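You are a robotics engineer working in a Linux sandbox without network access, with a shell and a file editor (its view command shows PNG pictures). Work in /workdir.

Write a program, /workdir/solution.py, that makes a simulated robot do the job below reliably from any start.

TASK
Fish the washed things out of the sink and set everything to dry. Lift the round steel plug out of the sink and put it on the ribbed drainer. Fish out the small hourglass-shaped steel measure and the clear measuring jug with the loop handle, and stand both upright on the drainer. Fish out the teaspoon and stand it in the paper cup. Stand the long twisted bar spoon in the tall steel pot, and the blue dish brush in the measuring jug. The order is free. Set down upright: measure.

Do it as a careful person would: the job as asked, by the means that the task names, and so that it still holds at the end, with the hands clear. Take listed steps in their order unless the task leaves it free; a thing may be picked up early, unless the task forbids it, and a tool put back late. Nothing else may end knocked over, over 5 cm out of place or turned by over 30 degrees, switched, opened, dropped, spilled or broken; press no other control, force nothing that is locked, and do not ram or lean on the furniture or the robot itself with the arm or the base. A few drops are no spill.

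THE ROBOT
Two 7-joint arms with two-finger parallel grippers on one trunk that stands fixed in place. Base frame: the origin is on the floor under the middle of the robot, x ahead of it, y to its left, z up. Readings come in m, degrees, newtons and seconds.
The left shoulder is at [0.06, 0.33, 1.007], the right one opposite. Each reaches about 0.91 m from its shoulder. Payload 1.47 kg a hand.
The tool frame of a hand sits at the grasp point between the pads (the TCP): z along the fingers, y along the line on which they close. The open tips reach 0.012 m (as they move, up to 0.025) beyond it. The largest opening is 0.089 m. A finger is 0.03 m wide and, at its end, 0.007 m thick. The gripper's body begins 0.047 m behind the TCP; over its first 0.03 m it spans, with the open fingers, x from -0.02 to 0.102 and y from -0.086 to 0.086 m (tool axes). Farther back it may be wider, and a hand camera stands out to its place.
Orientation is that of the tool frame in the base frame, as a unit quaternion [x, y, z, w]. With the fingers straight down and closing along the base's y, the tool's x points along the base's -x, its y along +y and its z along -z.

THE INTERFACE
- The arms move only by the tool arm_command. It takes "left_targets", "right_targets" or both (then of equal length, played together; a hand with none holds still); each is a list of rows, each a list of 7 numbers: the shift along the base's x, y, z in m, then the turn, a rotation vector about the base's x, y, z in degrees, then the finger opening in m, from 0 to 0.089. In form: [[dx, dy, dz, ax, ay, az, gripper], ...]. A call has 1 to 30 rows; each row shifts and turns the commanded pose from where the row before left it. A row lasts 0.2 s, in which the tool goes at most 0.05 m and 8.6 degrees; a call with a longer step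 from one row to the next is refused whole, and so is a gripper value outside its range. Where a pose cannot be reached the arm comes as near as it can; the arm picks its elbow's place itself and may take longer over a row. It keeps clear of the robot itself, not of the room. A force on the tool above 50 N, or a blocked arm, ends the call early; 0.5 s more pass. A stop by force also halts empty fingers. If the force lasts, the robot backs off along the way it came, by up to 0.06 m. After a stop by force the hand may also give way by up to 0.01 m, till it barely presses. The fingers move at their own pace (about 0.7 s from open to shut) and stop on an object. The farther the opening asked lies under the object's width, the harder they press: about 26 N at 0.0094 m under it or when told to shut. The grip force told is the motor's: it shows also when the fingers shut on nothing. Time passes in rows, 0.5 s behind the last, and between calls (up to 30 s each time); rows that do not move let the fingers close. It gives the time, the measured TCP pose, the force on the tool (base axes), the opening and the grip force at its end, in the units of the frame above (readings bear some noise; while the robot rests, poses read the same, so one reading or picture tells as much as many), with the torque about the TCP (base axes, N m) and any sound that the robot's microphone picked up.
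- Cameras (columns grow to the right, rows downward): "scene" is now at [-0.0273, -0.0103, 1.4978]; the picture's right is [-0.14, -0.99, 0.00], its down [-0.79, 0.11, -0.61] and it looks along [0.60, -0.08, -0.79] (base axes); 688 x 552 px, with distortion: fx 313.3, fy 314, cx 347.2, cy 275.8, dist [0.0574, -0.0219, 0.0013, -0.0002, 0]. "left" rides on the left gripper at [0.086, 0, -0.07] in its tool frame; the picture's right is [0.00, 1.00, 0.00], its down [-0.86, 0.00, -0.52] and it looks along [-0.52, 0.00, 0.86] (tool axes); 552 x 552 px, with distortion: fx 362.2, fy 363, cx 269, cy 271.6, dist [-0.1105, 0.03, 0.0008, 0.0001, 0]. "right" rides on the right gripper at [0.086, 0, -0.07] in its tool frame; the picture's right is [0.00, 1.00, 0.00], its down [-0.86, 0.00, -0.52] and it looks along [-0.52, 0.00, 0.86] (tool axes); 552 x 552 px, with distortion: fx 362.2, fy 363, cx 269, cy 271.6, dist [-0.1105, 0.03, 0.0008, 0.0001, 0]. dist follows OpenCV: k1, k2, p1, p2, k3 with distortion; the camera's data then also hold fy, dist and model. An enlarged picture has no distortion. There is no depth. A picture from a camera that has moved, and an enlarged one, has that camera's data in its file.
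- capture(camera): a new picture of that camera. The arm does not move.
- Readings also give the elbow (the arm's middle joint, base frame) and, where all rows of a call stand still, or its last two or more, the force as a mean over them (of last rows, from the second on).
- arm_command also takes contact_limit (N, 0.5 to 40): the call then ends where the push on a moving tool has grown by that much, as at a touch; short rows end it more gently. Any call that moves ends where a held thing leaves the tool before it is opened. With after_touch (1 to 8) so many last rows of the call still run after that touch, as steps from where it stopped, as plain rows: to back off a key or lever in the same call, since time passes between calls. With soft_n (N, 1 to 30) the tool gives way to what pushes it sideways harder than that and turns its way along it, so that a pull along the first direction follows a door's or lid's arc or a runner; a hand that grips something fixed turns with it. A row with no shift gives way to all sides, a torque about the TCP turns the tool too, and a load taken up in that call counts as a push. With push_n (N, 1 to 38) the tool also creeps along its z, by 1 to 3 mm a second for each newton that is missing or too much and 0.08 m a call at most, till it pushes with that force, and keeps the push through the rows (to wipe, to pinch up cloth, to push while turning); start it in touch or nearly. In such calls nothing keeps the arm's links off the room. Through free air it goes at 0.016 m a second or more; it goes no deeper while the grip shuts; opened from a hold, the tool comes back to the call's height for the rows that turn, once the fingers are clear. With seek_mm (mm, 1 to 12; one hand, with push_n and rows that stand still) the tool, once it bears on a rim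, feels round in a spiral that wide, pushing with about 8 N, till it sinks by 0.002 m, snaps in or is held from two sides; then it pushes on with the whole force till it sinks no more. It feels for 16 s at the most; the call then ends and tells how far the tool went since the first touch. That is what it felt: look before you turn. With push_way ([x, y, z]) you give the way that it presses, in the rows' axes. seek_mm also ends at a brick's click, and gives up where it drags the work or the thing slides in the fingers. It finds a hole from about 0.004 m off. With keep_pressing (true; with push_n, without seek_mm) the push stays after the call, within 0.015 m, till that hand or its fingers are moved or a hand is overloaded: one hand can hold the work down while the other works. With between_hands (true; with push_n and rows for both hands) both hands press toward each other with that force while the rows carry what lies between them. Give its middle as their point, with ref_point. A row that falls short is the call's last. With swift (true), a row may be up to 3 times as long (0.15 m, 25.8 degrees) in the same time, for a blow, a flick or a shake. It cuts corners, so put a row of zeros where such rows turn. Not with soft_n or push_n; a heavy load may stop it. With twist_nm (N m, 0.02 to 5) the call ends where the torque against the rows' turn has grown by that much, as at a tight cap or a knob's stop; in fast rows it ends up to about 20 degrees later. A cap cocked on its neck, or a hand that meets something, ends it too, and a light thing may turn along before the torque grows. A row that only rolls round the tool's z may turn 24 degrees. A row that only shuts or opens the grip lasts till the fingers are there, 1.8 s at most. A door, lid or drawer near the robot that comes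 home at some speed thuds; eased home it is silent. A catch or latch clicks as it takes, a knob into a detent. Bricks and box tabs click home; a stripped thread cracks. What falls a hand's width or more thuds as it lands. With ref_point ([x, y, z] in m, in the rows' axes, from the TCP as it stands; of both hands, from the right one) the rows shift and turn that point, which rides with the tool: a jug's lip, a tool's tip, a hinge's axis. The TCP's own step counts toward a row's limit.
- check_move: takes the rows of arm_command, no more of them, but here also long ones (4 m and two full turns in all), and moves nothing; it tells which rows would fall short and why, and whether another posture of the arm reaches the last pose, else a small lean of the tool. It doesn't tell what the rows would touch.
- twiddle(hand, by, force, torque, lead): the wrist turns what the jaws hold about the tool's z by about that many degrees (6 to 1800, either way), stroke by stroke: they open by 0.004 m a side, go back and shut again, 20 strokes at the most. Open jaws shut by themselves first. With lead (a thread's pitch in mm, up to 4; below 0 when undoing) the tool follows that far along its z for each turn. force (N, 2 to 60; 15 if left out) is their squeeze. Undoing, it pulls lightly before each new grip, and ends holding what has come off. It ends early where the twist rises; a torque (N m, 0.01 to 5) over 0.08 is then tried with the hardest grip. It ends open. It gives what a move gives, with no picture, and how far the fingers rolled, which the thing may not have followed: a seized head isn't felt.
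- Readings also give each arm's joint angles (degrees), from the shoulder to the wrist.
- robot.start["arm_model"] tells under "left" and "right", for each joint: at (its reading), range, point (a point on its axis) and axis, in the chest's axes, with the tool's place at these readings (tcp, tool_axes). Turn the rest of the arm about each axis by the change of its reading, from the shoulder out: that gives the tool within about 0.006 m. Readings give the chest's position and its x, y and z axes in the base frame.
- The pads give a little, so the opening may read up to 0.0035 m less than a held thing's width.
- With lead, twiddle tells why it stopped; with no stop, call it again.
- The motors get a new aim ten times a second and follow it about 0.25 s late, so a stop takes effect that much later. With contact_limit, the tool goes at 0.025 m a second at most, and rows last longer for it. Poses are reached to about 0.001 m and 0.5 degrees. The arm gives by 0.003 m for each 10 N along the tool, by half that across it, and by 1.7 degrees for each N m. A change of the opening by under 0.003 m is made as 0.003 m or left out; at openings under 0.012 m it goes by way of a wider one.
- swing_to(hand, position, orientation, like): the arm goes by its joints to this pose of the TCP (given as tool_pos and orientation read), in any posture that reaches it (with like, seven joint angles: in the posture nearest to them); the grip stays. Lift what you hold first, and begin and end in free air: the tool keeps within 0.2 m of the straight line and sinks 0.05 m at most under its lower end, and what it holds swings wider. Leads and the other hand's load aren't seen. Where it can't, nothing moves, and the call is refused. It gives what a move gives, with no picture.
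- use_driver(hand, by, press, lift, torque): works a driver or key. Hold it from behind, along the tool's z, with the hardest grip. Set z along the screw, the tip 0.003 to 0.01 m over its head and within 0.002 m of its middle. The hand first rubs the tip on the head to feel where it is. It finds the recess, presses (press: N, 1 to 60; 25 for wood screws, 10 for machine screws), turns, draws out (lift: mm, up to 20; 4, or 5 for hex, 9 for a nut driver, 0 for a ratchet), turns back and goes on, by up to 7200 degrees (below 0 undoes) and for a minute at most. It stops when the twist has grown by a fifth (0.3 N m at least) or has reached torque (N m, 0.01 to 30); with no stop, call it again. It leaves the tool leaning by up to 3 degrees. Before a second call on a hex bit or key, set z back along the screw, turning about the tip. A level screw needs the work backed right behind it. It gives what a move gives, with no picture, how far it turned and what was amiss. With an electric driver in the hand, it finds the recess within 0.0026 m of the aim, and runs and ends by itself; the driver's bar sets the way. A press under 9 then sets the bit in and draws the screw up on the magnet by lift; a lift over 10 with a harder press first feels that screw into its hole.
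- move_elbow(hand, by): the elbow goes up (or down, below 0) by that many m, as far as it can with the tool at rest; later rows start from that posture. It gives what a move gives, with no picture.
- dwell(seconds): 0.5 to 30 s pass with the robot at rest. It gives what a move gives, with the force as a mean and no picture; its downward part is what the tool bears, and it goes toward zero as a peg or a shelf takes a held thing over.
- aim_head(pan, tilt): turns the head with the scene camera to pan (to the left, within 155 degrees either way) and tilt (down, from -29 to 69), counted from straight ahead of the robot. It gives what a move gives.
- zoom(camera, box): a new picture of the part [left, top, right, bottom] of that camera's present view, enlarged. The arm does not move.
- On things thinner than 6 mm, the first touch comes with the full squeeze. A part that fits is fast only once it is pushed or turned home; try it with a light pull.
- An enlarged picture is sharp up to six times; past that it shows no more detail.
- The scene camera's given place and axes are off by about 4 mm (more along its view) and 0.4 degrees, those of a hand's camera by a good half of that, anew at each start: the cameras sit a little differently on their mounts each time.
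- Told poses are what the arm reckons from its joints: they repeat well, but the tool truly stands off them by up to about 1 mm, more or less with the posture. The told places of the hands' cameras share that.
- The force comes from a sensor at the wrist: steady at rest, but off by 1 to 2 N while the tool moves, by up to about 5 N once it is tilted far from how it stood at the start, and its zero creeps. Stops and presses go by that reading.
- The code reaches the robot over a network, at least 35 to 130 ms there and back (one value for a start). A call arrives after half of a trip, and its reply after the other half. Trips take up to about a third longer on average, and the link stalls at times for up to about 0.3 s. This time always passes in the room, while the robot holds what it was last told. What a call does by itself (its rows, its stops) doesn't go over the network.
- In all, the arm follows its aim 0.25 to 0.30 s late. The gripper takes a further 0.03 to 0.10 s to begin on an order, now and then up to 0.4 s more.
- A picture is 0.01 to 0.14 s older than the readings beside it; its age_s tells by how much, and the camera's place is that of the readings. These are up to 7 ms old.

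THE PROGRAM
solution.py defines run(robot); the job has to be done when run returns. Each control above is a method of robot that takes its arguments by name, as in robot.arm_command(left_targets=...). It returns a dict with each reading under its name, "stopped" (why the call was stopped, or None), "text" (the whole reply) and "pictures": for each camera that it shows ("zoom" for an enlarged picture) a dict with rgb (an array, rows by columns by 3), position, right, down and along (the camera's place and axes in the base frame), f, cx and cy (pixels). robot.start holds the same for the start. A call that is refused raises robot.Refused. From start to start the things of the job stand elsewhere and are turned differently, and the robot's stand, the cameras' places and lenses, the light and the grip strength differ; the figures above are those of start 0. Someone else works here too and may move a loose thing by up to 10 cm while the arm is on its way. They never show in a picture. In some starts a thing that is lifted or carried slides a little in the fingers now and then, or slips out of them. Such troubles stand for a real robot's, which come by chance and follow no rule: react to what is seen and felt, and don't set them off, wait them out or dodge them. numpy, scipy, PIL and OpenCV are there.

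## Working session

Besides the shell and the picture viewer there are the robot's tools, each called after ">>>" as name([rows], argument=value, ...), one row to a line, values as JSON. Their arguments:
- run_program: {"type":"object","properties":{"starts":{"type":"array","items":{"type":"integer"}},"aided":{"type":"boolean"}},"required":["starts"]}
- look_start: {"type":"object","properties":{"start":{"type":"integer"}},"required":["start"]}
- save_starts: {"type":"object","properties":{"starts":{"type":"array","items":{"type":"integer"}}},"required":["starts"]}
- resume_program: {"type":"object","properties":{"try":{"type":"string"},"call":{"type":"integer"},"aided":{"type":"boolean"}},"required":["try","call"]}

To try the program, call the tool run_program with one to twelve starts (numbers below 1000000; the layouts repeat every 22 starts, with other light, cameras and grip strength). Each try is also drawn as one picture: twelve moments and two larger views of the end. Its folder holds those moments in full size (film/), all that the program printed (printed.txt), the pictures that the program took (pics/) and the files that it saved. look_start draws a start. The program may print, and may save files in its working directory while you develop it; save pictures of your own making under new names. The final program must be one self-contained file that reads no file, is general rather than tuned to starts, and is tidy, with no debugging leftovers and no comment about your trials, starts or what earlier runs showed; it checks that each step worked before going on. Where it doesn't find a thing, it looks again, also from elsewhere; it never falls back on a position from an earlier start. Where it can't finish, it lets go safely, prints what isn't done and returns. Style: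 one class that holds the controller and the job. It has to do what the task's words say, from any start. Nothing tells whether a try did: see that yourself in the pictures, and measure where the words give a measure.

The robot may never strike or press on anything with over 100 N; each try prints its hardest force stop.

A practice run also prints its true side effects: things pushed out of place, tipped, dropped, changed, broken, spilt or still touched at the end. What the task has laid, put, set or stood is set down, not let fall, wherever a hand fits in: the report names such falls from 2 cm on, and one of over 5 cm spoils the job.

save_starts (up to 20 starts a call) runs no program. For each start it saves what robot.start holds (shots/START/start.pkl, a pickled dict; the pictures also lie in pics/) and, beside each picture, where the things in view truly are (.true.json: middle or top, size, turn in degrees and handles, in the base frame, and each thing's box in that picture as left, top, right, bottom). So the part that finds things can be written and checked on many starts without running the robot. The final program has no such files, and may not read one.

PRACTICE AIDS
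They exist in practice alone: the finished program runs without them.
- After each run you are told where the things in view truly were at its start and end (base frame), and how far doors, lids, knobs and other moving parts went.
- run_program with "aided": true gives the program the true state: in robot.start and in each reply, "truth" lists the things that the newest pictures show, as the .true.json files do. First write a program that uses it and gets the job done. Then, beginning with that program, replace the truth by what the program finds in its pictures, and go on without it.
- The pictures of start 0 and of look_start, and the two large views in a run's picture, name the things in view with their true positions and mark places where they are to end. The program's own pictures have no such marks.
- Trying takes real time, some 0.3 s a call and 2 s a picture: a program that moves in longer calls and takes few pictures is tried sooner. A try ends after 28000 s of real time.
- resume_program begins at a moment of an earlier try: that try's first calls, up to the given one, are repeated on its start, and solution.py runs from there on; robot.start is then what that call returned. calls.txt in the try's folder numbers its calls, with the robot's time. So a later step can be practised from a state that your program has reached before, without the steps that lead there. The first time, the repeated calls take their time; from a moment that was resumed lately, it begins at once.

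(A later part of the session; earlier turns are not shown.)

```bash
cd /workdir; cat src/d_vision.py
```

```text
def strand(points, radii, count, thick=1.0, glitter=False):
    """Samples along a line: place, direction, offset, flare, thickness, and whether glitter is due instead of an edge.

    With radii the line is the axis of a body, round or flattened, and the samples lie on both sides of its outline.
    """
    table = np.column_stack([np.array(points, float), np.broadcast_to(radii, len(points))])
    run = np.concatenate([[0], np.cumsum(norm(np.diff(table[:, :3], axis=0)))])
    knots = np.column_stack([np.interp(np.linspace(0, run[-1], 2 * count + 1), run, column) for column in table.T])
    middle, step = knots[1::2], np.diff(knots[::2], axis=0)
    sides = [np.column_stack([middle[:, :3], unit(step[:, :3]), side * middle[:, 3], step[:, 3] / norm(step[:, :3]),
                              np.tile((thick, glitter), (count, 1))]) for side in ((1, -1) if np.any(radii) else (1,))]
    return np.vstack(sides)


def hoop(middle, radius, count, straight=(0, 0), spout=0.0):
    """Samples round a level ellipse, which may have a spout, or straight sides that make it a rounded box."""
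    angle = np.radians(np.arange(1, 362, 2))[:, None]
    way = np.hstack([np.cos(angle), np.sin(angle)])
    points = way * (radius + spout * np.exp(-((angle - np.pi) / 0.3) ** 2)) + np.sign(way) * straight
    return strand(np.hstack([points, 0 * angle]) + middle, 0, count)


def upright(heights, radii, count):
    return strand([(0, 0, z) for z in heights], radii, count)


def knob(middle, radius):
    return np.vstack([strand([middle - 1e-4 * way, middle + 1e-4 * way], radius, 1) for way in (*ring(Z, 12)[:6], Z)])


def model(*parts):
    """All samples of a thing, and a table that gives the means over its parts."""
    sizes = [len(part) for part in parts]
    return np.vstack(parts), np.repeat(np.diag(1 / np.array(sizes)), sizes, 0)


BALLS = {name: cone_balls(cones) for name, cones in SHAPES.items()}
# What each thing shows in a picture, part by part.
HANDLE_PARTS = {
    'teaspoon': (np.r_[strand([(-0.066, 0, 0.0025), (-0.03, 0, 0.005)], (0.0045, 0.004), 4, 0.4),
                       hoop((-0.065, 0, 0.0025), 0.0045, 6)[2:4]],
                 strand([(-0.03, 0, 0.005), (0.005, 0, 0.012), (0.022, 0, 0.013)], (0.004, 0.002, 0.0015), 6, 0.6)),
    'bar spoon': (hoop((-0.136, 0, 0.005), (0.0085, 0.0075), 10),
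                  *np.split(strand([(-0.125, 0, 0.0035), (0.105, 0, 0.0035)], 0, 30, glitter=True), 3)),
    'brush': (hoop((-0.1175, 0, 0.008), 0.01, 12)[3:9],
              strand([(-0.11, 0, 0.008), (-0.06, 0, 0.012), (-0.015, 0, 0.02)], (0.011, 0.0115, 0.01), 8, 0.6),
              strand([(-0.015, 0, 0.02), (0.03, 0, 0.033), (0.075, 0, 0.035)], (0.01, 0.006, 0.0085), 8, 0.7)),
}
MODELS = {
    'sink': model(np.vstack([strand([(x, -0.195, 0.892), (x, 0.205, 0.892)], 0, 6) for x in np.linspace(-0.2166, 0.186, 10)]),
                  hoop((-0.001, -0.0005, 0.895), 0.0295, 60, (0.2275, 0.203)),
                  hoop((-0.028, -0.52, 0.8995), 0.052, 60, (0.188, 0.205)),
                  np.r_[hoop((-0.023, -0.521, 0.6195), 0.038, 60, (0.186, 0.204)), hoop((*DRAIN, 0.616), 0.046, 20)]),
    'plug': model(np.r_[hoop((0, 0, 0.005), 0.0335, 24), hoop((0, 0, 0.0085), 0.027, 18)], knob((0, 0, 0.0195), 0.0095)),
    'measure': model(np.r_[hoop((0, 0, 0.0885), 0.0212, 24), hoop((0, 0, 0.001), 0.019, 10),
                           upright((0, 0.036, 0.0885), (0.019, 0.009, 0.0212), 7)]),
    'jug': model(hoop((0, 0, 0.146), 0.0595, 36, spout=0.0115),
                 np.r_[hoop((0, 0, 0.002), 0.0495, 20), upright((0, 0.146), (0.0495, 0.0595), 6)],
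                 strand([(0.059, 0, 0.136), (0.09, 0, 0.13), (0.094, 0, 0.11), (0.092, 0, 0.035)], 0.0095, 10)),
    'cup': model(np.r_[hoop((0, 0, 0.113), 0.045, 32), upright((0, 0.105), (0.03, 0.0425), 6), hoop((0, 0, 0.002), 0.03, 8)]),
    'pot': model(np.r_[hoop((0, 0, 0.1305), 0.041, 32), upright((0, 0.13), 0.0405, 6), hoop((0, 0, 0), 0.04, 8)]),
    'teaspoon': model(*np.split(hoop((0.047, 0, 0.0105), (0.0225, 0.014), 18), 3), *HANDLE_PARTS['teaspoon']),
    'bar spoon': model(hoop((0.124, 0, 0.0075), (0.019, 0.0125), 18), *HANDLE_PARTS['bar spoon']),
    'brush': model(hoop((0.0965, 0, 0.034), 0.0195, 14), *HANDLE_PARTS['brush']),
    **{name + ' handle': model(*parts) for name, parts in HANDLE_PARTS.items()},
}
SPAN = {name: norm(edges[:, :3]).max() for name, (edges, _) in MODELS.items()}
# The support that a thing in plain sight usually gets.
USUAL = {'sink': 0.4, 'plug': 0.42, 'measure': 0.55, 'jug': 0.3, 'cup': 0.5, 'pot': 0.5, 'teaspoon': 0.5,
         'bar spoon': 0.42, 'brush': 0.47, 'teaspoon handle': 0.5, 'bar spoon handle': 0.32, 'brush handle': 0.47}


def blur(picture, sigma):
    return cv2.GaussianBlur(picture, (0, 0), sigma)


def edge_field(rgb, shrink):
    """Edges of a picture as doubled-angle vectors, and its glitter, both hardly depending on the contrast."""
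    picture = cv2.resize(rgb, None, fx=1 / shrink, fy=1 / shrink, interpolation=cv2.INTER_AREA).astype(np.float32)
    picture = blur(255 * (picture / 255) ** 0.6, 0.5)
    gx, gy = cv2.Scharr(picture, -1, 1, 0) / 32, cv2.Scharr(picture, -1, 0, 1) / 32
    tensor = np.dstack([(gx * gx - gy * gy).mean(2), (2 * gx * gy).mean(2), (gx * gx + gy * gy).mean(2)])
    fine, coarse = blur(tensor, 0.6), blur(tensor, 1.1)
    level = blur(tensor, 2.5)[..., 2:] + 16 * np.median(fine[..., 2]) + 0.2
    glitter = coarse[..., 2:] - norm(coarse[..., :2])[..., None]
    return np.dstack([2 * fine[..., :2] / (level + fine[..., 2:]), 4 * glitter / (level + coarse[..., 2:])])


def spread_field(view, distance, play):
    """A view's edge field, spread by a play (m) at a distance, with a layer for what is in sight; and its scale."""
    pixel = max(distance, 0.05) / view.f
    shrink = 2 ** int(np.clip(np.log2(0.001 / pixel) + 0.5, 0, 2))
    spread = round(2 * np.log2(max(play / pixel / shrink, 0.7)))
    if shrink not in view.fields:
        view.fields[shrink] = edge_field(view.rgb, shrink)
    if (shrink, spread) not in view.fields:
        seen = cv2.resize(view.seen, view.fields[shrink].shape[1::-1], interpolation=cv2.INTER_AREA)[..., None]
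        edges, sigma = view.fields[shrink] * seen, 2 ** (spread / 2)
        edges = (blur(edges, sigma) - 0.8 * blur(edges, 2 * sigma + 4)) * np.hypot(1, sigma / 2)
        view.fields[shrink, spread] = np.dstack([edges, seen]).astype(np.float32)
    return view.fields[shrink, spread], shrink


def project(view, points):
    local = (points - view.pose[:3, 3]) @ view.pose[:3, :3]
    return local[..., :2] / np.maximum(local[..., 2:], 0.01) * view.f + view.centre


def covered(view, points, otherwise):
    """A mask of the hull of points in a view; all of one value if they reach behind the camera."""
    if ((points - view.pose[:3, 3]) @ view.pose[:3, 2]).min() < 0.03:
        return np.full_like(view.seen, otherwise)
    return cv2.fillConvexPoly(0 * view.seen, cv2.convexHull(np.round(project(view, points)).astype(np.int32)), 1)


def past_wall(view, name, pose, margin):
    """A mask of what a view shows beside a holder or through its opening, with a margin round its wall."""
    base, top, narrow, wide = SHAPES[name][0]
    rings = [carry(pose, end + radius * ring(Z, 24)) for end, radius in
             ((base - margin * Z, narrow + margin), (top, wide + margin), (top, wide - margin))]
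    return 1 - covered(view, np.vstack(rings[:2]), 0) * (1 - covered(view, rings[2], 1))


def support(view, samples, poses, play):
    """How well a view shows each sample of a model at each pose, and how well it could."""
    local = (np.linalg.inv(view.pose) @ poses)[:, :3].transpose(1, 0, 2).astype(np.float32)
    samples = samples.T.astype(np.float32)
    place, way = local[..., :3] @ samples[:3] + local[..., 3:], local[..., :3] @ samples[3:6]
    offset, flare, thick, glitter = samples[6:]
    sight = place / np.sqrt((place * place).sum(0))
    facing = (way * sight).sum(0)
    weight = square = np.sqrt(np.maximum(1 - facing * facing, 1e-4))
    if offset.any():
        towards = np.clip(flare * facing / square, -1, 1)
        sideways = np.sqrt(1 - towards * towards)
        outwards = (np.cross(way, sight, axis=0) * np.sign(offset) * sideways + (sight - way * facing) * towards) / square
        flattened = np.sqrt(np.abs(1 - (1 - thick ** 2) * (outwards * local[..., 2:3]).sum(0) ** 2))
        place, way, weight = place + outwards * np.abs(offset) * flattened, way + outwards * flare, weight * sideways
    field, shrink = spread_field(view, norm(place[:, len(poses) // 2].mean(1)), play)
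    spot = place[:2] / np.maximum(place[2], 0.001)
    du, dv = way[:2] - spot * way[2]
    columns, rows = (spot * np.float32(view.f) + np.float32(view.centre + 0.5)[:, None, None]) / shrink - 0.5
    found = cv2.remap(field, columns, rows, cv2.INTER_LINEAR)
    along = (found[..., 0] * (dv * dv - du * du) - found[..., 1] * 2 * du * dv) / (du * du + dv * dv + 1e-9)
    return np.where(glitter, found[..., 2], along) * weight, found[..., 3] * weight


def agreement(parts):
    """One figure for the support of all parts, which a missing part pulls down."""
    return np.exp(np.log(np.logaddexp(30 * parts, 1) / 30).mean(-1))


def likeness(views, name, poses, play):
    """How well the views show a thing at each pose: about 1 where it is, and a third or less elsewhere."""
    (samples, parts), flat, scores = MODELS[name], poses.reshape(-1, 4, 4), []
    for batch in np.array_split(flat, 1 + len(flat) // 3000):
        found, seen = sum(np.array(support(view, samples, batch, play)) @ parts for view in views)
        scores.append(agreement((found + 0.04) / (seen + 0.4)))
    return np.concatenate(scores).reshape(poses.shape[:-2]) / USUAL[name]


def scan(views, name, attitudes, middle, half, step):
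    """The likeliest poses for a thing in one of the attitudes, anywhere on a level field round a pose."""
    xs, ys = (np.arange(-h, h, step) for h in half)
    kinds = (1, 0, 0, 0, 0, 1, 0), (0.707, 0.707, 0, 0, 0, 1, 0), (1, 0, 0, 0, 0, 1, 1)
    probes = np.array([(x, 0, 0, *kind) for kind in kinds for x in xs])
    (samples, parts), pad, layers, scores = MODELS[name], int((SPAN[name] + 0.07) / step), {}, []

    def layer(height):
        if height not in layers:
            found, seen = np.sum([support(view, probes, middle @ frame(place=ys[:, None] * Y + height * Z), step)
                                  for view in views], 0)
            layers[height] = [np.pad(channel, pad) for channel in np.split(found / (seen + 0.5), 3, 1)]
        return layers[height]

    for attitude in attitudes:
        ways = samples[:, 3:6] @ attitude[:3, :3].T
        places = carry(attitude, samples[:, :3]) + np.cross(ways, Z) * samples[:, 6:7]
        a, b, level = ways[:, 0], ways[:, 1], np.abs(ways[:, 2]) < 0.6
        blends = np.where(samples[:, 9:], Z, np.column_stack([a * a - b * b, 2 * a * b, 0 * a]))
        maps = np.zeros((parts.shape[1], len(ys), len(xs)), np.float32)
        for (x, y, z), blend, share in zip(places[level], blends[level], parts[level] / (parts[level].sum(0) + 1e-9)):
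            column, row = pad + round(x / step), pad + round(y / step)
            for channel, factor in zip(layer(round(z / 0.008) * 0.008), np.float32(blend * share.max())):
                if factor:
                    maps[share.argmax()] += factor * channel[row:row + len(ys), column:column + len(xs)]
        scores.append(agreement(np.moveaxis(maps, 0, -1)))
    best, choice = np.max(scores, 0), np.argmax(scores, 0)
    row, column = np.nonzero(best == cv2.dilate(best, np.ones((5, 5))))
    top = cheapest(-best[row, column], 40)
    row, column = row[top], column[top]
    return middle @ frame(place=np.column_stack([xs[column], ys[row], 0 * row])) @ attitudes[choice[row, column]]


def climb(score, rows, spread, rounds, random):
    """Moves rows of parameters uphill on a score, by random trials that draw in from the given spread."""
    count = 8 * rows.shape[1]
    for step in range(rounds):
        trials = random.normal(0, spread * 0.25 ** (step / rounds), (len(rows), count // 2, rows.shape[1]))
        trials = rows[:, None] + np.concatenate([trials, -trials], 1)
        order = np.argsort(-score(trials), axis=1)[:, :count // 6]
        rows = np.take_along_axis(trials, order[..., None], 1).mean(1)
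    return rows


def levers(name):
    """What turns a row of six lengths into a shift and a rotation vector that move a thing about that far."""
    return np.array([1, 1, 1, *[1 / SPAN[name]] * 3])


def fit(views, name, poses, freedom, random, pivot=None, count=24):
    """The likeliest of the poses and their scores, each bettered within the freedom about a pivot or its own place."""
    poses = poses[cheapest(-likeness(views, name, poses, 0.003), count)]
    pivots = frame(place=poses[:, :3, 3]) if pivot is None else np.tile(pivot, (len(poses), 1, 1))
    held, basis = np.linalg.inv(pivots) @ poses, np.diag(levers(name))[np.flatnonzero(freedom)]

    def placed(trials):
        return pivots[:, None] @ nudge(trials @ basis) @ held[:, None]

    rows = np.zeros((len(poses), len(basis)))
    for play in (0.003, 0.0012):
        rows = climb(lambda trials: likeness(views, name, placed(trials), play), rows, 0.9 * play, 1 + len(basis), random)
    poses = placed(rows[:, None])[:, 0]
    return poses, likeness(views, name, poses, 0.0012)


def displacement(name, poses, pose):
    """How far the parts of a thing at the poses lie from where they do at one pose."""
    ends = np.array([end for cone in SHAPES[name] for end in cone[:2]], float)
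    return norm(carry(poses, ends) - carry(pose, ends)).max(-1)


def level_freedom(name, pose):
    """How a thing can be told to shift and turn on a level: a round one that stands has no heading."""
    return np.array([1, 1, 0, 0, 0, name not in ROUND or abs(pose[2, 2]) < 0.95])


def follow(views, name, believed, spread, random, pivot=None):
    """Fits a thing round where it is believed to be, and leaves that place only for a clearly better one."""
    hinge = frame(place=believed[:3, 3]) if pivot is None else pivot
    starts = hinge @ nudge(random.normal(0, spread, (2000, 6)) * levers(name)) @ np.linalg.inv(hinge) @ believed
    poses, scores = (np.concatenate(parts) for parts in
                     zip(*(fit(views, name, some, spread, random, hinge, 12) for some in (believed[None], starts))))
    best = np.argmax(scores * (0.7 + 0.3 * np.exp(-(displacement(name, poses, believed) / 0.005) ** 2)))
    return poses[best], scores[best]


def overlap(name, pose, other, theirs):
    """Whether two things at these poses would reach into each other."""
    relative = np.linalg.inv(theirs) @ pose
    return min(cone_distance(carry(relative, BALLS[name][:, :3]), SHAPES[other]).min(),
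               cone_distance(carry(np.linalg.inv(relative), BALLS[other][:, :3]), SHAPES[name]).min()) < -0.003
```

```bash
cd /workdir; cat src/e_motion.py src/f_look.py
```

```text
class SinkJob:
    """The controller of the robot and the job that it does. A step that goes wrong raises RuntimeError."""

    def __init__(self, robot):
        self.robot = robot
        self.state = robot.start
        self.random = np.random.default_rng(1)
        self.arms = {hand: self.arm_model(hand) for hand in HANDS}
        self.opening = {hand: OPEN for hand in HANDS}
        self.load = {hand: None for hand in HANDS}
        self.way_back = {hand: None for hand in HANDS}
        self.mounts = {camera: frame() for camera in CAMERAS}
        self.head = self.sink = self.move = None
        self.looked_over = False
        self.things, self.unsure, self.trusted = {}, set(SHAPES), set()
        self.tries, self.laid_aside = Counter(), Counter()

    # ---------------------------------------------------------------- readings

    def call(self, control, **arguments):
        try:
            reply = getattr(self.robot, control)(**arguments)
        except self.robot.Refused as refusal:
            raise RuntimeError(f'{control} was refused: {refusal}') from refusal
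        self.state = {**self.state, **reply}
        return reply

    def joints(self, hand):
        return np.radians(self.state[hand + '_joint angles'])

    def tool(self, hand):
        return frame(Rotation.from_quat(self.state[hand + '_orientation']).as_matrix(), self.state[hand + '_tool_pos'])

    def width(self, hand):
        return self.state[hand + '_grip_width']

    def short_of(self, hand, goal):
        return norm((goal - self.tool(hand))[:3, 3])

    def held(self):
        return next((load[0] for load in self.load.values() if load), None)

    # -------------------------------------------------------------- kinematics

    def arm_model(self, hand):
        """Joint axes, tool pose and covering balls of an arm with all joints at zero."""
        told = self.state['arm_model'][hand]
        chest = frame(np.transpose(self.state['chest axes']), self.state['chest position'])
        arm = {'point': carry(chest, np.array(told['point'])), 'axis': unit(np.array(told['axis']) @ chest[:3, :3].T)}
        links = self.link_poses(arm, -np.radians([told['at']]))[0]
        axes = Rotation.from_matrix(np.transpose(told['tool_axes'])).as_matrix()
        arm = {'point': carry(links, arm['point'])[range(7), range(7)],
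               'axis': np.einsum('jab,jb->ja', links[:, :3, :3], arm['axis']),
               'tool': links[6] @ chest @ frame(axes, told['tcp']), 'range': np.radians(told['range']).T}
        arm['side'] = np.sign(arm['axis'][0, 2])
        arm['balls'] = arm['point'][0] + ARM_BALLS[:, 1:4] * (1, arm['side'], 1)
        return arm

    @staticmethod
    def link_poses(arm, q):
        cross = np.cross(np.eye(3), arm['axis'][:, None])
        axes = np.eye(3) + np.sin(q)[..., None, None] * cross + (1 - np.cos(q))[..., None, None] * (cross @ cross)
        links = frame(axes, arm['point'] - np.einsum('njab,jb->nja', axes, arm['point']))
        for j in range(1, 7):
            links[:, j] = links[:, j - 1] @ links[:, j]
        return links

    def tool_at(self, hand, q):
        return self.link_poses(self.arms[hand], np.atleast_2d(q))[:, 6] @ self.arms[hand]['tool']

    def solve(self, hand, goals, q, rounds, ease=np.ones(7)):
        """Damped least-squares steps from postures q towards tool poses; gives postures and whether they do."""
        arm, scale = self.arms[hand], np.array([1, 1, 1, 0.3, 0.3, 0.3])
        low, high = arm['range']
        for step in range(rounds + 1):
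            links = self.link_poses(arm, q)
            tools = links[:, 6] @ arm['tool']
            miss = np.concatenate(gap(tools, goals), 1) * scale
            if step == rounds:
                break
            axes = np.einsum('njab,jb->nja', links[:, :, :3, :3], arm['axis'])
            points = np.einsum('njab,jb->nja', links[:, :, :3, :3], arm['point']) + links[:, :, :3, 3]
            rates = np.concatenate([np.cross(axes, tools[:, None, :3, 3] - points), axes], 2) * scale * ease[:, None]
            normal = rates.transpose(0, 2, 1) @ rates + (2e-5 + 0.05 * norm(miss) ** 2)[:, None, None] * np.eye(6)
            change = (rates @ np.linalg.solve(normal, miss[..., None]))[..., 0] * ease
            q = q + change * np.minimum(1, 0.6 / np.maximum(np.abs(change).max(1, keepdims=True), 1e-9))
            q[:, 1::2] = np.clip(q[:, 1::2], low[1::2], high[1::2])
            q[:, ::2] = (q[:, ::2] + np.pi) % (2 * np.pi) - np.pi
        within = np.all((q > low + 0.2) & (q < high - 0.2), 1) & (q[:, 3] > 0.4)
        return q, within & (norm(miss) < 0.001)

    def wrists(self, hand, tools):
        """About where the wrist stands from the shoulder at these tool poses."""
        return tools[:, :3, 3] - 0.247 * tools[:, :3, 2] - self.arms[hand]['point'][0]

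    def postures(self, hand, goals):
        """Postures that reach the tool poses, elbow up or to a side, with the index of the pose for each."""
        arm, wrist = self.arms[hand], self.wrists(hand, goals)
        index, elbow = grid(np.flatnonzero(norm(wrist) < 0.72), (0, -0.7, 0.7))
        bearing = arm['side'] * np.arctan2(wrist[index, 1], wrist[index, 0])
        q = np.tile(np.radians([0, 15, 0, 85, 0, 60, 0.0]), (len(index), 1))
        q[:, 0], q[:, 2] = bearing - elbow, elbow
        if not len(index):
            return q, index
        q, good = self.solve(hand, goals[index], q, 16, np.array([1, 1, 0.3, 1, 1, 1, 1]))
        good &= np.abs(q[:, 0]) < 1.9
        return q[good], index[good]

    @staticmethod
    def strain(q):
        """How awkward postures are: twisted, stretched or near the ends of the joints."""
        beyond = np.maximum(np.abs(np.degrees(q) - (0, 0, 0, 92, 0, 70, 0)) - (70, 70, 45, 48, 80, 60, 125), 0)
        return ((beyond / (40, 30, 60, 20, 60, 40, 30)) ** 2).sum(1) + 0.1 * q[:, 2] ** 2 + 0.05 * q[:, 4] ** 2

    # --------------------------------------------------------------- clearance

    def room_distance(self, points):
        """Distance from points to the sink unit, the wall, the taps and whatever stands beside the unit."""
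        if self.sink is None:
            return np.minimum(corner(0.16 - points[..., 0], points[..., 2] - 1.06), 0.72 - points[..., 0])
        p = (points - self.sink[:3, 3]) @ self.sink[:3, :3]
        x, y, z = p[..., 0], p[..., 1], p[..., 2]
        slope = 0.02 * np.clip(z - FLOOR, 0, DECK - FLOOR)
        in_basin = np.maximum(slope - outside_box(p[..., :2] - BASIN_MIDDLE, BASIN_HALF, 0.05), 0)
        on_drainer = np.maximum(0.006 - outside_box(p[..., :2], DRAINER_HALF, 0.02), 0)
        deck = corner(np.where(x < FRONT, FRONT - x, in_basin + on_drainer - 1e-3), z - DECK)
        deck = np.where((in_basin + on_drainer > 0) | (x < FRONT), deck, z - DECK)
        ground = np.where(x < FRONT, np.inf, z - np.where(in_basin > 0, FLOOR, DRAINER))
        beside = corner(np.maximum(0.62 - np.abs(y + 0.25), FRONT + 0.1 - x), z - 1.2)
        counter = corner(np.maximum(y + 0.81, FRONT - 0.1 - x), z - 0.94)
        return np.minimum.reduce([deck, ground, beside, counter, BACK - x, cone_distance(p, TAPS)])

    def robot_balls(self, hand, q, opening=None, load=None):
        """Balls of the arm, the gripper's body, the fingers and a load, in this order."""
        arm = self.arms[hand]
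        links = self.link_poses(arm, np.atleast_2d(q))
        own = links[:, ARM_BALLS[:, 0].astype(int)]
        places = np.einsum('nmab,mb->nma', own[..., :3, :3], arm['balls']) + own[..., :3, 3]
        tools = links[:, 6] @ arm['tool']
        riding = np.vstack([BODY_BALLS, finger_balls(self.opening[hand] if opening is None else opening)])
        places, radii = [places, carry(tools, riding[:, :3])], [ARM_BALLS[:, 4], riding[:, 3]]
        if load:
            places.append(carry(tools @ load[1], BALLS[load[0]][:, :3]))
            radii.append(BALLS[load[0]][:, 3])
        return np.concatenate(places, 1), np.concatenate(radii)

    def clearance(self, hand, q, opening=None, load=None, near=None, alone=False):
        """The least gap to anything in each posture; a load also has to stay over the sink unit.

        With near (a thing's name, or True) the working end, which is the load or else the
        fingers, may touch that thing and the ground. With alone, the other arm is left out.
        """
        places, radii = self.robot_balls(hand, q, opening, load)
        body, fingers = len(ARM_BALLS), len(ARM_BALLS) + len(BODY_BALLS)
        free_end = len(radii) - len(BALLS[load[0]]) if load else fingers
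        raised = places.copy()
        if near:
            raised[:, fingers:, 2] += 0.03
        if self.sink is not None and not self.things:
            raised[..., 2] -= 0.16
        least = (self.room_distance(raised[:, 6:]) - radii[6:]).min(1)
        if load:
            weight = carry(np.linalg.inv(self.sink), places[:, free_end:].mean(1))
            least = np.minimum(least, -0.01 - outside_box(weight[:, :2] - UNIT_MIDDLE, UNIT_HALF, 0))
        for name, pose in self.things.items():
            if name not in (load and load[0], self.held()):
                reach = slice(4, free_end if name == near else None)
                local = (places[:, reach] - pose[:3, 3]) @ pose[:3, :3]
                distance = cone_distance(local, SHAPES[name])
                if name in HOLLOWS:
                    distance = np.maximum(distance, -cone_distance(local, HOLLOWS[name]))
                least = np.minimum(least, (distance - radii[reach]).min(1))
        selves = [ball_gaps(places[:, body:], radii[body:], places[:, :16], radii[:16]) + 0.01,
                  ball_gaps(places[:, 18:body], radii[18:body], places[:, :8], radii[:8]),
                  ball_gaps(places[:, 6:], radii[6:], HEAD_BALLS[:, :3], HEAD_BALLS[:, 3])]
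        other = self.other(hand)
        other_places, other_radii = self.robot_balls(other, PARKED if alone else self.joints(other),
                                                     load=self.load[other])
        selves.append(ball_gaps(places[:, 6:], radii[6:], other_places, other_radii) - 0.02)
        return np.minimum.reduce([least] + selves)

    @staticmethod
    def other(hand):
        return HANDS[1 - HANDS.index(hand)]

    def along_line(self, hand, q, goals, **how):
        """Follows straight tool paths from postures q; gives the end postures and the least gap on each."""
        start = self.tool_at(hand, q)
        shift, spin = gap(start, goals)
        steps = 1 + int(max(norm(shift).max() / 0.025, norm(spin).max() / 0.12))
        least = np.full(len(q), np.inf)
        for t in np.arange(1, steps + 1) / steps:
            before = q
            q, good = self.solve(hand, frame(turn(spin * t) @ start[:, :3, :3], start[:, :3, 3] + shift * t), q, 3)
            good &= np.abs(q - before).max(1) < 0.35
            least = np.minimum(least, np.where(good, self.clearance(hand, q, **how), -1))
        return q, least

    # ------------------------------------------------------------------ motion

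    def route(self, hand, start, goal, margin):
        """Postures that lead from start to goal with the margin kept: two random trees, then short cuts."""
        load = self.load[hand]
        ends = np.array([start, goal])
        at_ends = self.clearance(hand, ends, load=load) - 0.002
        lever = np.array([0.7, 0.7, 0.5, 0.6, 0.3, 0.35, 0.2])

        def free_part(a, b):
            q = a + (b - a) * np.linspace(0, 1, 2 + int(np.abs(b - a) @ lever / 0.025))[1:, None]
            need = np.minimum(margin, (at_ends + 0.08 * norm((q[:, None] - ends) * lever)).min(1))
            return q[np.cumprod(self.clearance(hand, q, load=load) >= need).astype(bool)], len(q)

        def free(a, b):
            part, whole = free_part(a, b)
            return len(part) == whole

        def grow(tree, target):
            parent = np.argmin(norm((np.array([node for node, _ in tree]) - target) * lever))
            part, whole = free_part(tree[parent][0], target)
            if len(part) == whole or len(part) > 2:
                tree.append((part[-1 if len(part) == whole else -2], parent))
            return len(part) == whole

        def branch(tree):
            nodes, index = [], len(tree) - 1
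            while index is not None:
                nodes.append(tree[index][0])
                index = tree[index][1]
            return nodes

        if free(start, goal):
            return [goal]
        trees = [(start, None)], [(goal, None)]
        low, high = self.arms[hand]['range']
        for count in range(400):
            target = start + (goal - start) * self.random.random() + self.random.normal(0, 0.25 + count / 600, 7)
            target[[1, 3]] -= 0.2 * self.random.random(2)
            target = np.clip(target, np.maximum(low + 0.25, (-2, -2, -2, 0.4, -3, -3, -3)), high - 0.25)
            grow(trees[count % 2], target)
            if grow(trees[1 - count % 2], trees[count % 2][-1][0]):
                break
        else:
            return None
        path = branch(trees[0])[::-1] + branch(trees[1])[1:]
        for _ in range(3):
            path = [q for a, b in zip(path, path[1:]) for q in np.linspace(a, b, 4, endpoint=False)] + [goal]
            kept = [0]
            while kept[-1] < len(path) - 1:
                kept.append(next((j for j in range(len(path) - 1, kept[-1] + 1, -1) if free(path[kept[-1]], path[j])),
                                 kept[-1] + 1))
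            path = [path[j] for j in kept]
        return path[1:]

    def swing(self, hand, goal):
        """Takes the arm through free air to a posture."""
        path = next(filter(None, (self.route(hand, self.joints(hand), goal, margin)
                                  for margin in (0.045, 0.028, 0.015))), None)
        if path is None:
            raise RuntimeError(f'no free way for the {hand} arm')
        while path:
            if self.swing_leg(hand, path[0]):
                path.pop(0)

    def swing_leg(self, hand, goal):
        """Swings as far towards a posture as the tool's way stays nearly straight; tells if it is there."""
        start = self.joints(hand)
        for parts in (1, 2, 3, 5, 8):
            q = np.linspace(start, start + (goal - start) / parts, 12)
            tools = self.tool_at(hand, q)
            way = tools[:, :3, 3]
            winding = norm(way - np.linspace(way[0], way[-1], 12)).max() > 0.08
            sinking = way[:, 2].min() < min(way[0, 2], way[-1, 2]) - 0.025
            whirling = self.load[hand] and np.abs(q[-1] - start).max() > 1.35
            if parts < 8 and (winding or sinking or whirling):
                continue
            try:
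                reply = self.robot.swing_to(hand=hand, position=way[-1].tolist(), like=np.degrees(q[-1]).tolist(),
                                            orientation=Rotation.from_matrix(tools[-1, :3, :3]).as_quat().tolist())
            except self.robot.Refused:
                continue
            self.state = {**self.state, **reply}
            if reply['stopped']:
                raise RuntimeError(f"the {hand} arm stopped: {reply['stopped']}")
            return parts == 1
        raise RuntimeError(f'the {hand} arm will not swing there')

    def glide(self, hand, goal, step=0.025, touch=None):
        """Moves the tool straight to a pose; with touch (newtons) it stops at a contact and tells so."""
        shift, spin = gap(self.tool(hand), goal)
        count = 1 + int(max(norm(shift) / step, norm(spin) / 0.08))
        row = [*map(float, shift / count), *map(float, np.degrees(spin) / count), self.opening[hand]]
        for first in range(0, count, 30):
            rows = {hand + '_targets': [row] * min(30, count - first)}
            reply = self.call('arm_command', **rows, **({'contact_limit': touch} if touch else {}))
            if reply['stopped']:
                if touch and 'as much as was asked' in reply['stopped']:
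                    return True
                raise RuntimeError(f"the {hand} arm stopped: {reply['stopped']}")
        if self.short_of(hand, goal) > 0.008:
            raise RuntimeError(f'the {hand} arm fell short')
        return False

    def set_fingers(self, hand, opening):
        self.opening[hand] = float(opening)
        self.call('arm_command', **{hand + '_targets': [[0, 0, 0, 0, 0, 0, self.opening[hand]]] * 2})

    def park(self, hand):
        if norm(self.tool(hand)[:3, 3] - self.tool_at(hand, PARKED)[0, :3, 3]) > 0.02:
            self.swing(hand, PARKED)

    # ----------------------------------------------------------------- looking

    def blocked(self, eye, points, balls):
        """Whether the balls hide each of the points from an eye."""
        places, radii = balls
        rays = points - eye
        along = np.clip((rays @ (places - eye).T) / (rays * rays).sum(1)[:, None], 0, 1)
        return (norm(eye + along[..., None] * rays[:, None] - places) < radii).any(1)

    def vantage(self, target, distance, way, hands=HANDS):
        """Takes a free hand to where its camera sees the target from about that distance and way."""
        lean, bearing, roll, share = grid((0, 14, 28), range(0, 360, 60), range(0, 360, 45), (1, 0.8))
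        keep = (lean > 0) | (bearing == 0)
        lean, bearing, roll, share = lean[keep], bearing[keep], roll[keep], share[keep]
        base = Rotation.align_vectors([-unit(np.array(way, float))], [Z])[0].as_matrix()
        sight = base @ about(Z, bearing) @ about(Y, lean) @ about(Z, roll - bearing)
        eyes = target - (distance * share)[:, None] * sight[:, :, 2]
        axes = sight @ about(X, np.array(-7.0)) @ CAMERA_AXES.T
        goals = frame(axes, eyes - axes @ CAMERA_PLACE)
        rays = eyes[:, None] + (target - eyes)[:, None] * np.linspace(0, 0.85, 12)[:, None]
        price = (lean / 20) ** 2 + 4 * (1 - share) + 150 * np.maximum(0.03 - self.room_distance(rays)[:, :9].min(1), 0)
        for name, pose in self.things.items():
            if norm((pose[:3, 3] - target)[:2]) > 0.03:
                price += 3 * (cone_distance((rays - pose[:3, 3]) @ pose[:3, :3], SHAPES[name]).min(1) < 0.02)
        options = []
        for hand in hands:
            q, index = self.postures(hand, goals)
            if self.load[hand] or not len(q):
                continue
            other = self.other(hand)
            room = self.clearance(hand, q, OPEN, alone=not self.load[other])
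            cost = price[index] + self.strain(q) + 0.25 * norm(q - self.joints(hand)) + 40 * np.maximum(0.06 - room, 0)
            if self.load[other]:
                places, radii = self.robot_balls(other, self.joints(other))
                count = len(ARM_BALLS) + len(BODY_BALLS)
                cost += 5 * self.blocked(target, eyes[index], (places[0, :count], radii[:count] + 0.01))
            options += [(cost[i], hand, q[i]) for i in np.argsort(cost + 100 * (room < 0.03))[:3] if room[i] >= 0.03]
        for _, hand, q in sorted(options, key=lambda option: option[0]):
            try:
                if not self.load[self.other(hand)]:
                    self.park(self.other(hand))
                if self.opening[hand] < OPEN:
                    self.set_fingers(hand, OPEN)
                self.swing(hand, q)
                return hand
            except RuntimeError as setback:
                print('looking from elsewhere:', setback)
        return None
```

```bash
cd /workdir; cat src/g_see.py
```

```text
    def snap(self, camera, level, points=None):
        """A view of a level from a camera, enlarged round the points if there are any."""
        lens = self.robot.start['pictures'][camera]
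        size = np.array(lens['rgb'].shape[1::-1])
        middle = half = size / 2
        if points is not None:
            local = carry(np.linalg.inv(self.head), points)
            spots = local[:, :2] / np.maximum(local[:, 2:], 0.01)
            spots = spots * lens['f'] * (1 + lens['dist'][0] * norm(spots)[:, None] ** 2) + (lens['cx'], lens['cy'])
            half = half * np.clip((np.ptp(spots, axis=0) / size).max(), 1 / 6, 1)
            middle = np.clip((spots.min(0) + spots.max(0)) / 2, half, size - half)
        box = [int(edge) for edge in (*(middle - half), *(middle + half))]
        return self.as_view(self.call('zoom', camera=camera, box=box)['pictures']['zoom'], camera, level)

    def as_view(self, picture, camera, level):
        """A picture with its camera's pose, and with a mask of where the level can be seen in it."""
        told = frame(np.transpose([picture['right'], picture['down'], picture['along']]), picture['position'])
        view = SimpleNamespace(rgb=picture['rgb'], f=picture['f'], centre=np.array([picture['cx'], picture['cy']]),
                               camera=camera, level=level, told=told, pose=told @ self.mounts[camera], fields={},
                               seen=np.ones(picture['rgb'].shape[:2], np.float32))
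        if level == FLOOR:
            rim = hoop((*BASIN_MIDDLE, DECK), 0.05, 40, BASIN_HALF - 0.043)
            view.seen = covered(view, carry(self.sink, rim[:, :3]), 1)
        for name in set(OPAQUE) & set(self.things) - self.unsure:
            view.seen *= past_wall(view, name, self.things[name], -0.0035)
        for hand in HANDS:
            (places,), radii = self.robot_balls(hand, self.joints(hand), self.width(hand))
            local = carry(np.linalg.inv(view.pose), places)
            for spot, radius, depth, distance in zip(project(view, places), radii, local[:, 2], norm(local)):
                if depth > 0.03 and distance > radius + 0.02:
                    size = view.f * (radius + 0.003) * np.sqrt(distance / depth) / depth
                    cv2.circle(view.seen, [round(value) for value in spot], int(size), 0, -1)
        return view

    def middle(self, level):
        """The pose of the middle of the basin's floor or of the drainer."""
        return self.sink @ frame(place=(*(BASIN_MIDDLE if level == FLOOR else (0, 0)), level))

    def find_sink(self):
        """Looks round with the head for the sink unit."""
        for hand in HANDS:
            self.park(hand)
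        for pan, tilt in ((-5, 50), (-5, 42), (20, 50), (-30, 50)):
            self.call('aim_head', pan=pan, tilt=tilt)
            view = self.snap('scene', DRAINER)
            poses = scan([view], 'sink', frame(about(Z, np.arange(-6, 7, 1.5))), frame(place=(0.6, -0.05, 0)), (0.55, 0.95), 0.006)
            poses, scores = fit([view], 'sink', poses, level_freedom('sink', frame()), self.random, count=8)
            if scores.max() > 0.45:
                self.head, self.sink = view.told, poses[scores.argmax()]
                return
        raise RuntimeError('the sink is not to be seen')

    def calibrate(self, views):
        """Fits the pose of the sink unit and how the cameras sit on their mounts to views of both levels."""
        edges = MODELS['sink'][0]
        doubts = np.outer((1.7, 1, 1), (0.002, 0.002, 0.002, 0.003, 0.003, 0.003))

        def unpack(rows):
            mounts = nudge(rows[:, 3:].reshape(-1, 3, 6) * doubts).swapaxes(0, 1)
            return self.sink @ nudge(0.004 * rows[:, :3] @ np.eye(6)[[0, 1, 5]]), dict(zip(CAMERAS, mounts))

        def score(trials):
            sinks, mounts = unpack(trials[0])
            total = -0.5 * norm(trials[:, :, 3:]) ** 2
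            for view in views:
                poses = view.pose @ np.linalg.inv(view.told @ mounts[view.camera]) @ sinks
                total += support(view, edges[(edges[:, 2] < 0.8) == (view.level == FLOOR)], poses, play)[0].sum(1)
            return total

        best = np.zeros((1, 21))
        for play, spread in ((0.005, 0.8), (0.0025, 0.4), (0.001, 0.25)):
            best = climb(score, best, spread, 14, self.random)
        (self.sink,), mounts = unpack(best)
        self.mounts = {camera: mount for camera, (mount,) in mounts.items()}
        for view in views:
            view.pose = view.told @ self.mounts[view.camera]

    def survey(self, level, ways):
        """Views of a level from the head, from a hand that holds something, and from a free hand along each way."""
        middle, views = self.middle(level), []
        for hand in HANDS:
            if self.load[hand]:
                views.append(self.snap(hand, level))
            else:
                self.park(hand)
        views.append(self.snap('scene', level, carry(middle, np.transpose(grid((-0.25, 0.25), (-0.25, 0.25), (0, 0.2))))))
        for x, y in ways:
            hand = self.vantage(middle[:3, 3], 0.5, (x + (0.1 if level == FLOOR else -0.2), y, 1))
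            if hand:
                views.append(self.snap(hand, level))
        return views

    def sightings(self, name, views):
        """Poses where views of one level may show a thing, with their scores."""
        level = views[0].level
        headings = frame(about(Z, np.arange(0, 360, 360 if name in ROUND else np.degrees(0.0045 / SPAN[name]))))
        poses = scan(views, name, headings, self.middle(level), (0.3, 0.3), 0.003)
        if name == 'jug':
            poses = np.concatenate([poses, (poses[:6, None] @ headings).reshape(-1, 4, 4)])
        poses, scores = fit(views, name, poses, level_freedom(name, frame()), self.random)
        sunk = (self.room_distance(carry(poses, BALLS[name][:, :3]) + 0.012 * Z) < -0.003).any(1)
        afloat = np.array([self.ground(pose[:3, 3]) != level for pose in poses])
        found = list(zip(scores[~sunk & ~afloat], poses[~sunk & ~afloat]))
        if level == DRAINER and self.tries[name] and HOLDER.get(name) in set(self.things) - self.unsure:
            found.append(self.standing(name, views))
        return found

    def standing(self, name, views):
        """The best score and pose for a long thing that stands in its holder."""
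        holder, places = HOLDER[name], self.leaning_places(name)[0]
        if holder in OPAQUE:
            views = [SimpleNamespace(**{**vars(view), 'seen': view.seen * past_wall(view, holder, self.things[holder], 0.005),
                                        'fields': {}}) for view in views]
        if self.settled(name):
            places = np.concatenate([places, np.tile(self.things[name], (len(places) // 3, 1, 1))])
        trials = self.random.normal(0, (0.003, 0.006, 0.006, 0.3, 0.06, 0.06), (16000, 6))
        poses = self.random.choice(places, len(trials)) @ nudge(trials)
        poses, scores = fit(views, name + ' handle', poses[self.stands_in(name, poses)], np.ones(6), self.random, count=12)
        scores *= self.stands_in(name, poses)
        return scores.max(), poses[scores.argmax()]

    def locate(self, views):
        """Finds what it can of the things that are not sure, the plainest first, holders before what stands in them."""
        levels = [some for some in ([view for view in views if view.level == level] for level in (FLOOR, DRAINER)) if some]
        for long in (False, True):
            found = [(score, name, pose) for name in SHAPES if name in self.unsure and (name in HOLDER) == long
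                     for some in levels for score, pose in self.sightings(name, some) if score > FOUND]
            for _, name, pose in sorted(found, key=lambda sighting: -sighting[0]):
                others = set(self.things) - self.unsure - {HOLDER.get(name), CONTENT.get(name), self.held()}
                if name in self.unsure and not any(overlap(name, pose, other, self.things[other]) for other in others):
                    if name in self.things and displacement(name, pose, self.things[name]) < 0.006:
                        self.trusted.add(name)
                    self.things[name] = pose
                    self.unsure.remove(name)

    def search(self):
        """Looks from more and more places till the things that are not sure are found, and forgets the rest."""
        views, first = [], not self.things
        likely = [self.ground(self.things[name][:3, 3]) for name in self.unsure if name in self.things]
        for ways, level in product(SURVEY_WAYS, sorted((FLOOR, DRAINER), key=likely.count, reverse=True)):
            views += self.survey(level, ways)
            if first and level == DRAINER and ways == SURVEY_WAYS[0]:
                self.calibrate(views)
            if self.things or level == DRAINER:
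                self.locate(views)
            if not self.unsure:
                return
        print('not to be found:', ', '.join(sorted(self.unsure)))
        self.things = {name: pose for name, pose in self.things.items() if name not in self.unsure}
        self.unsure.clear()

    def glance(self, hand, place):
        """Views of what lies round a place, from a hand as it stands and from the head."""
        level = self.ground(place)
        points = np.transpose(grid((-0.16, 0.16), (-0.16, 0.16), (0, 0.2))) + (*place[:2], level)
        return [self.snap(hand, level), self.snap('scene', level, points)]

    def in_place(self, name, views, needed, leeway):
        """Whether a thing is still in place. One that is needed has to show there, another must not show elsewhere."""
        believed = self.things[name]
        if name in HOLDER and self.settled(name):
            if needed:
                score, self.things[name] = self.standing(name, views)
            return not needed or score > FOUND
        if not needed and likeness(views, name, believed, 0.003) > 0.5:
            return True
        pose, score = follow(views, name, believed, 0.008 * level_freedom(name, believed), self.random)
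        near = displacement(name, pose, believed) < leeway
        if near and score > SHOWN:
            self.things[name] = pose if needed else believed
            return True
        if needed and name not in self.trusted:
            return False
        return not any(other > max(0.75, 1.4 * score * near) and 0.008 < norm((place - believed)[:3, 3]) < 0.13
                       for other, place in self.sightings(name, views))

    def check(self, views, needed, around=None, leeway=0.006):
        """Makes sure that the needed things, and those around a place, are still in place."""
        for name, pose in self.things.items():
            nearby = around is not None and norm(pose[:3, 3] - (*around[:2], views[0].level)) < 0.25
            if name != self.held() and (name in needed or nearby) and not self.in_place(name, views, name in needed, leeway):
                self.unsure.update([name], filter(self.settled, [CONTENT.get(name)]))
        if self.unsure:
            raise RuntimeError('not where expected: ' + ', '.join(sorted(self.unsure)))
```

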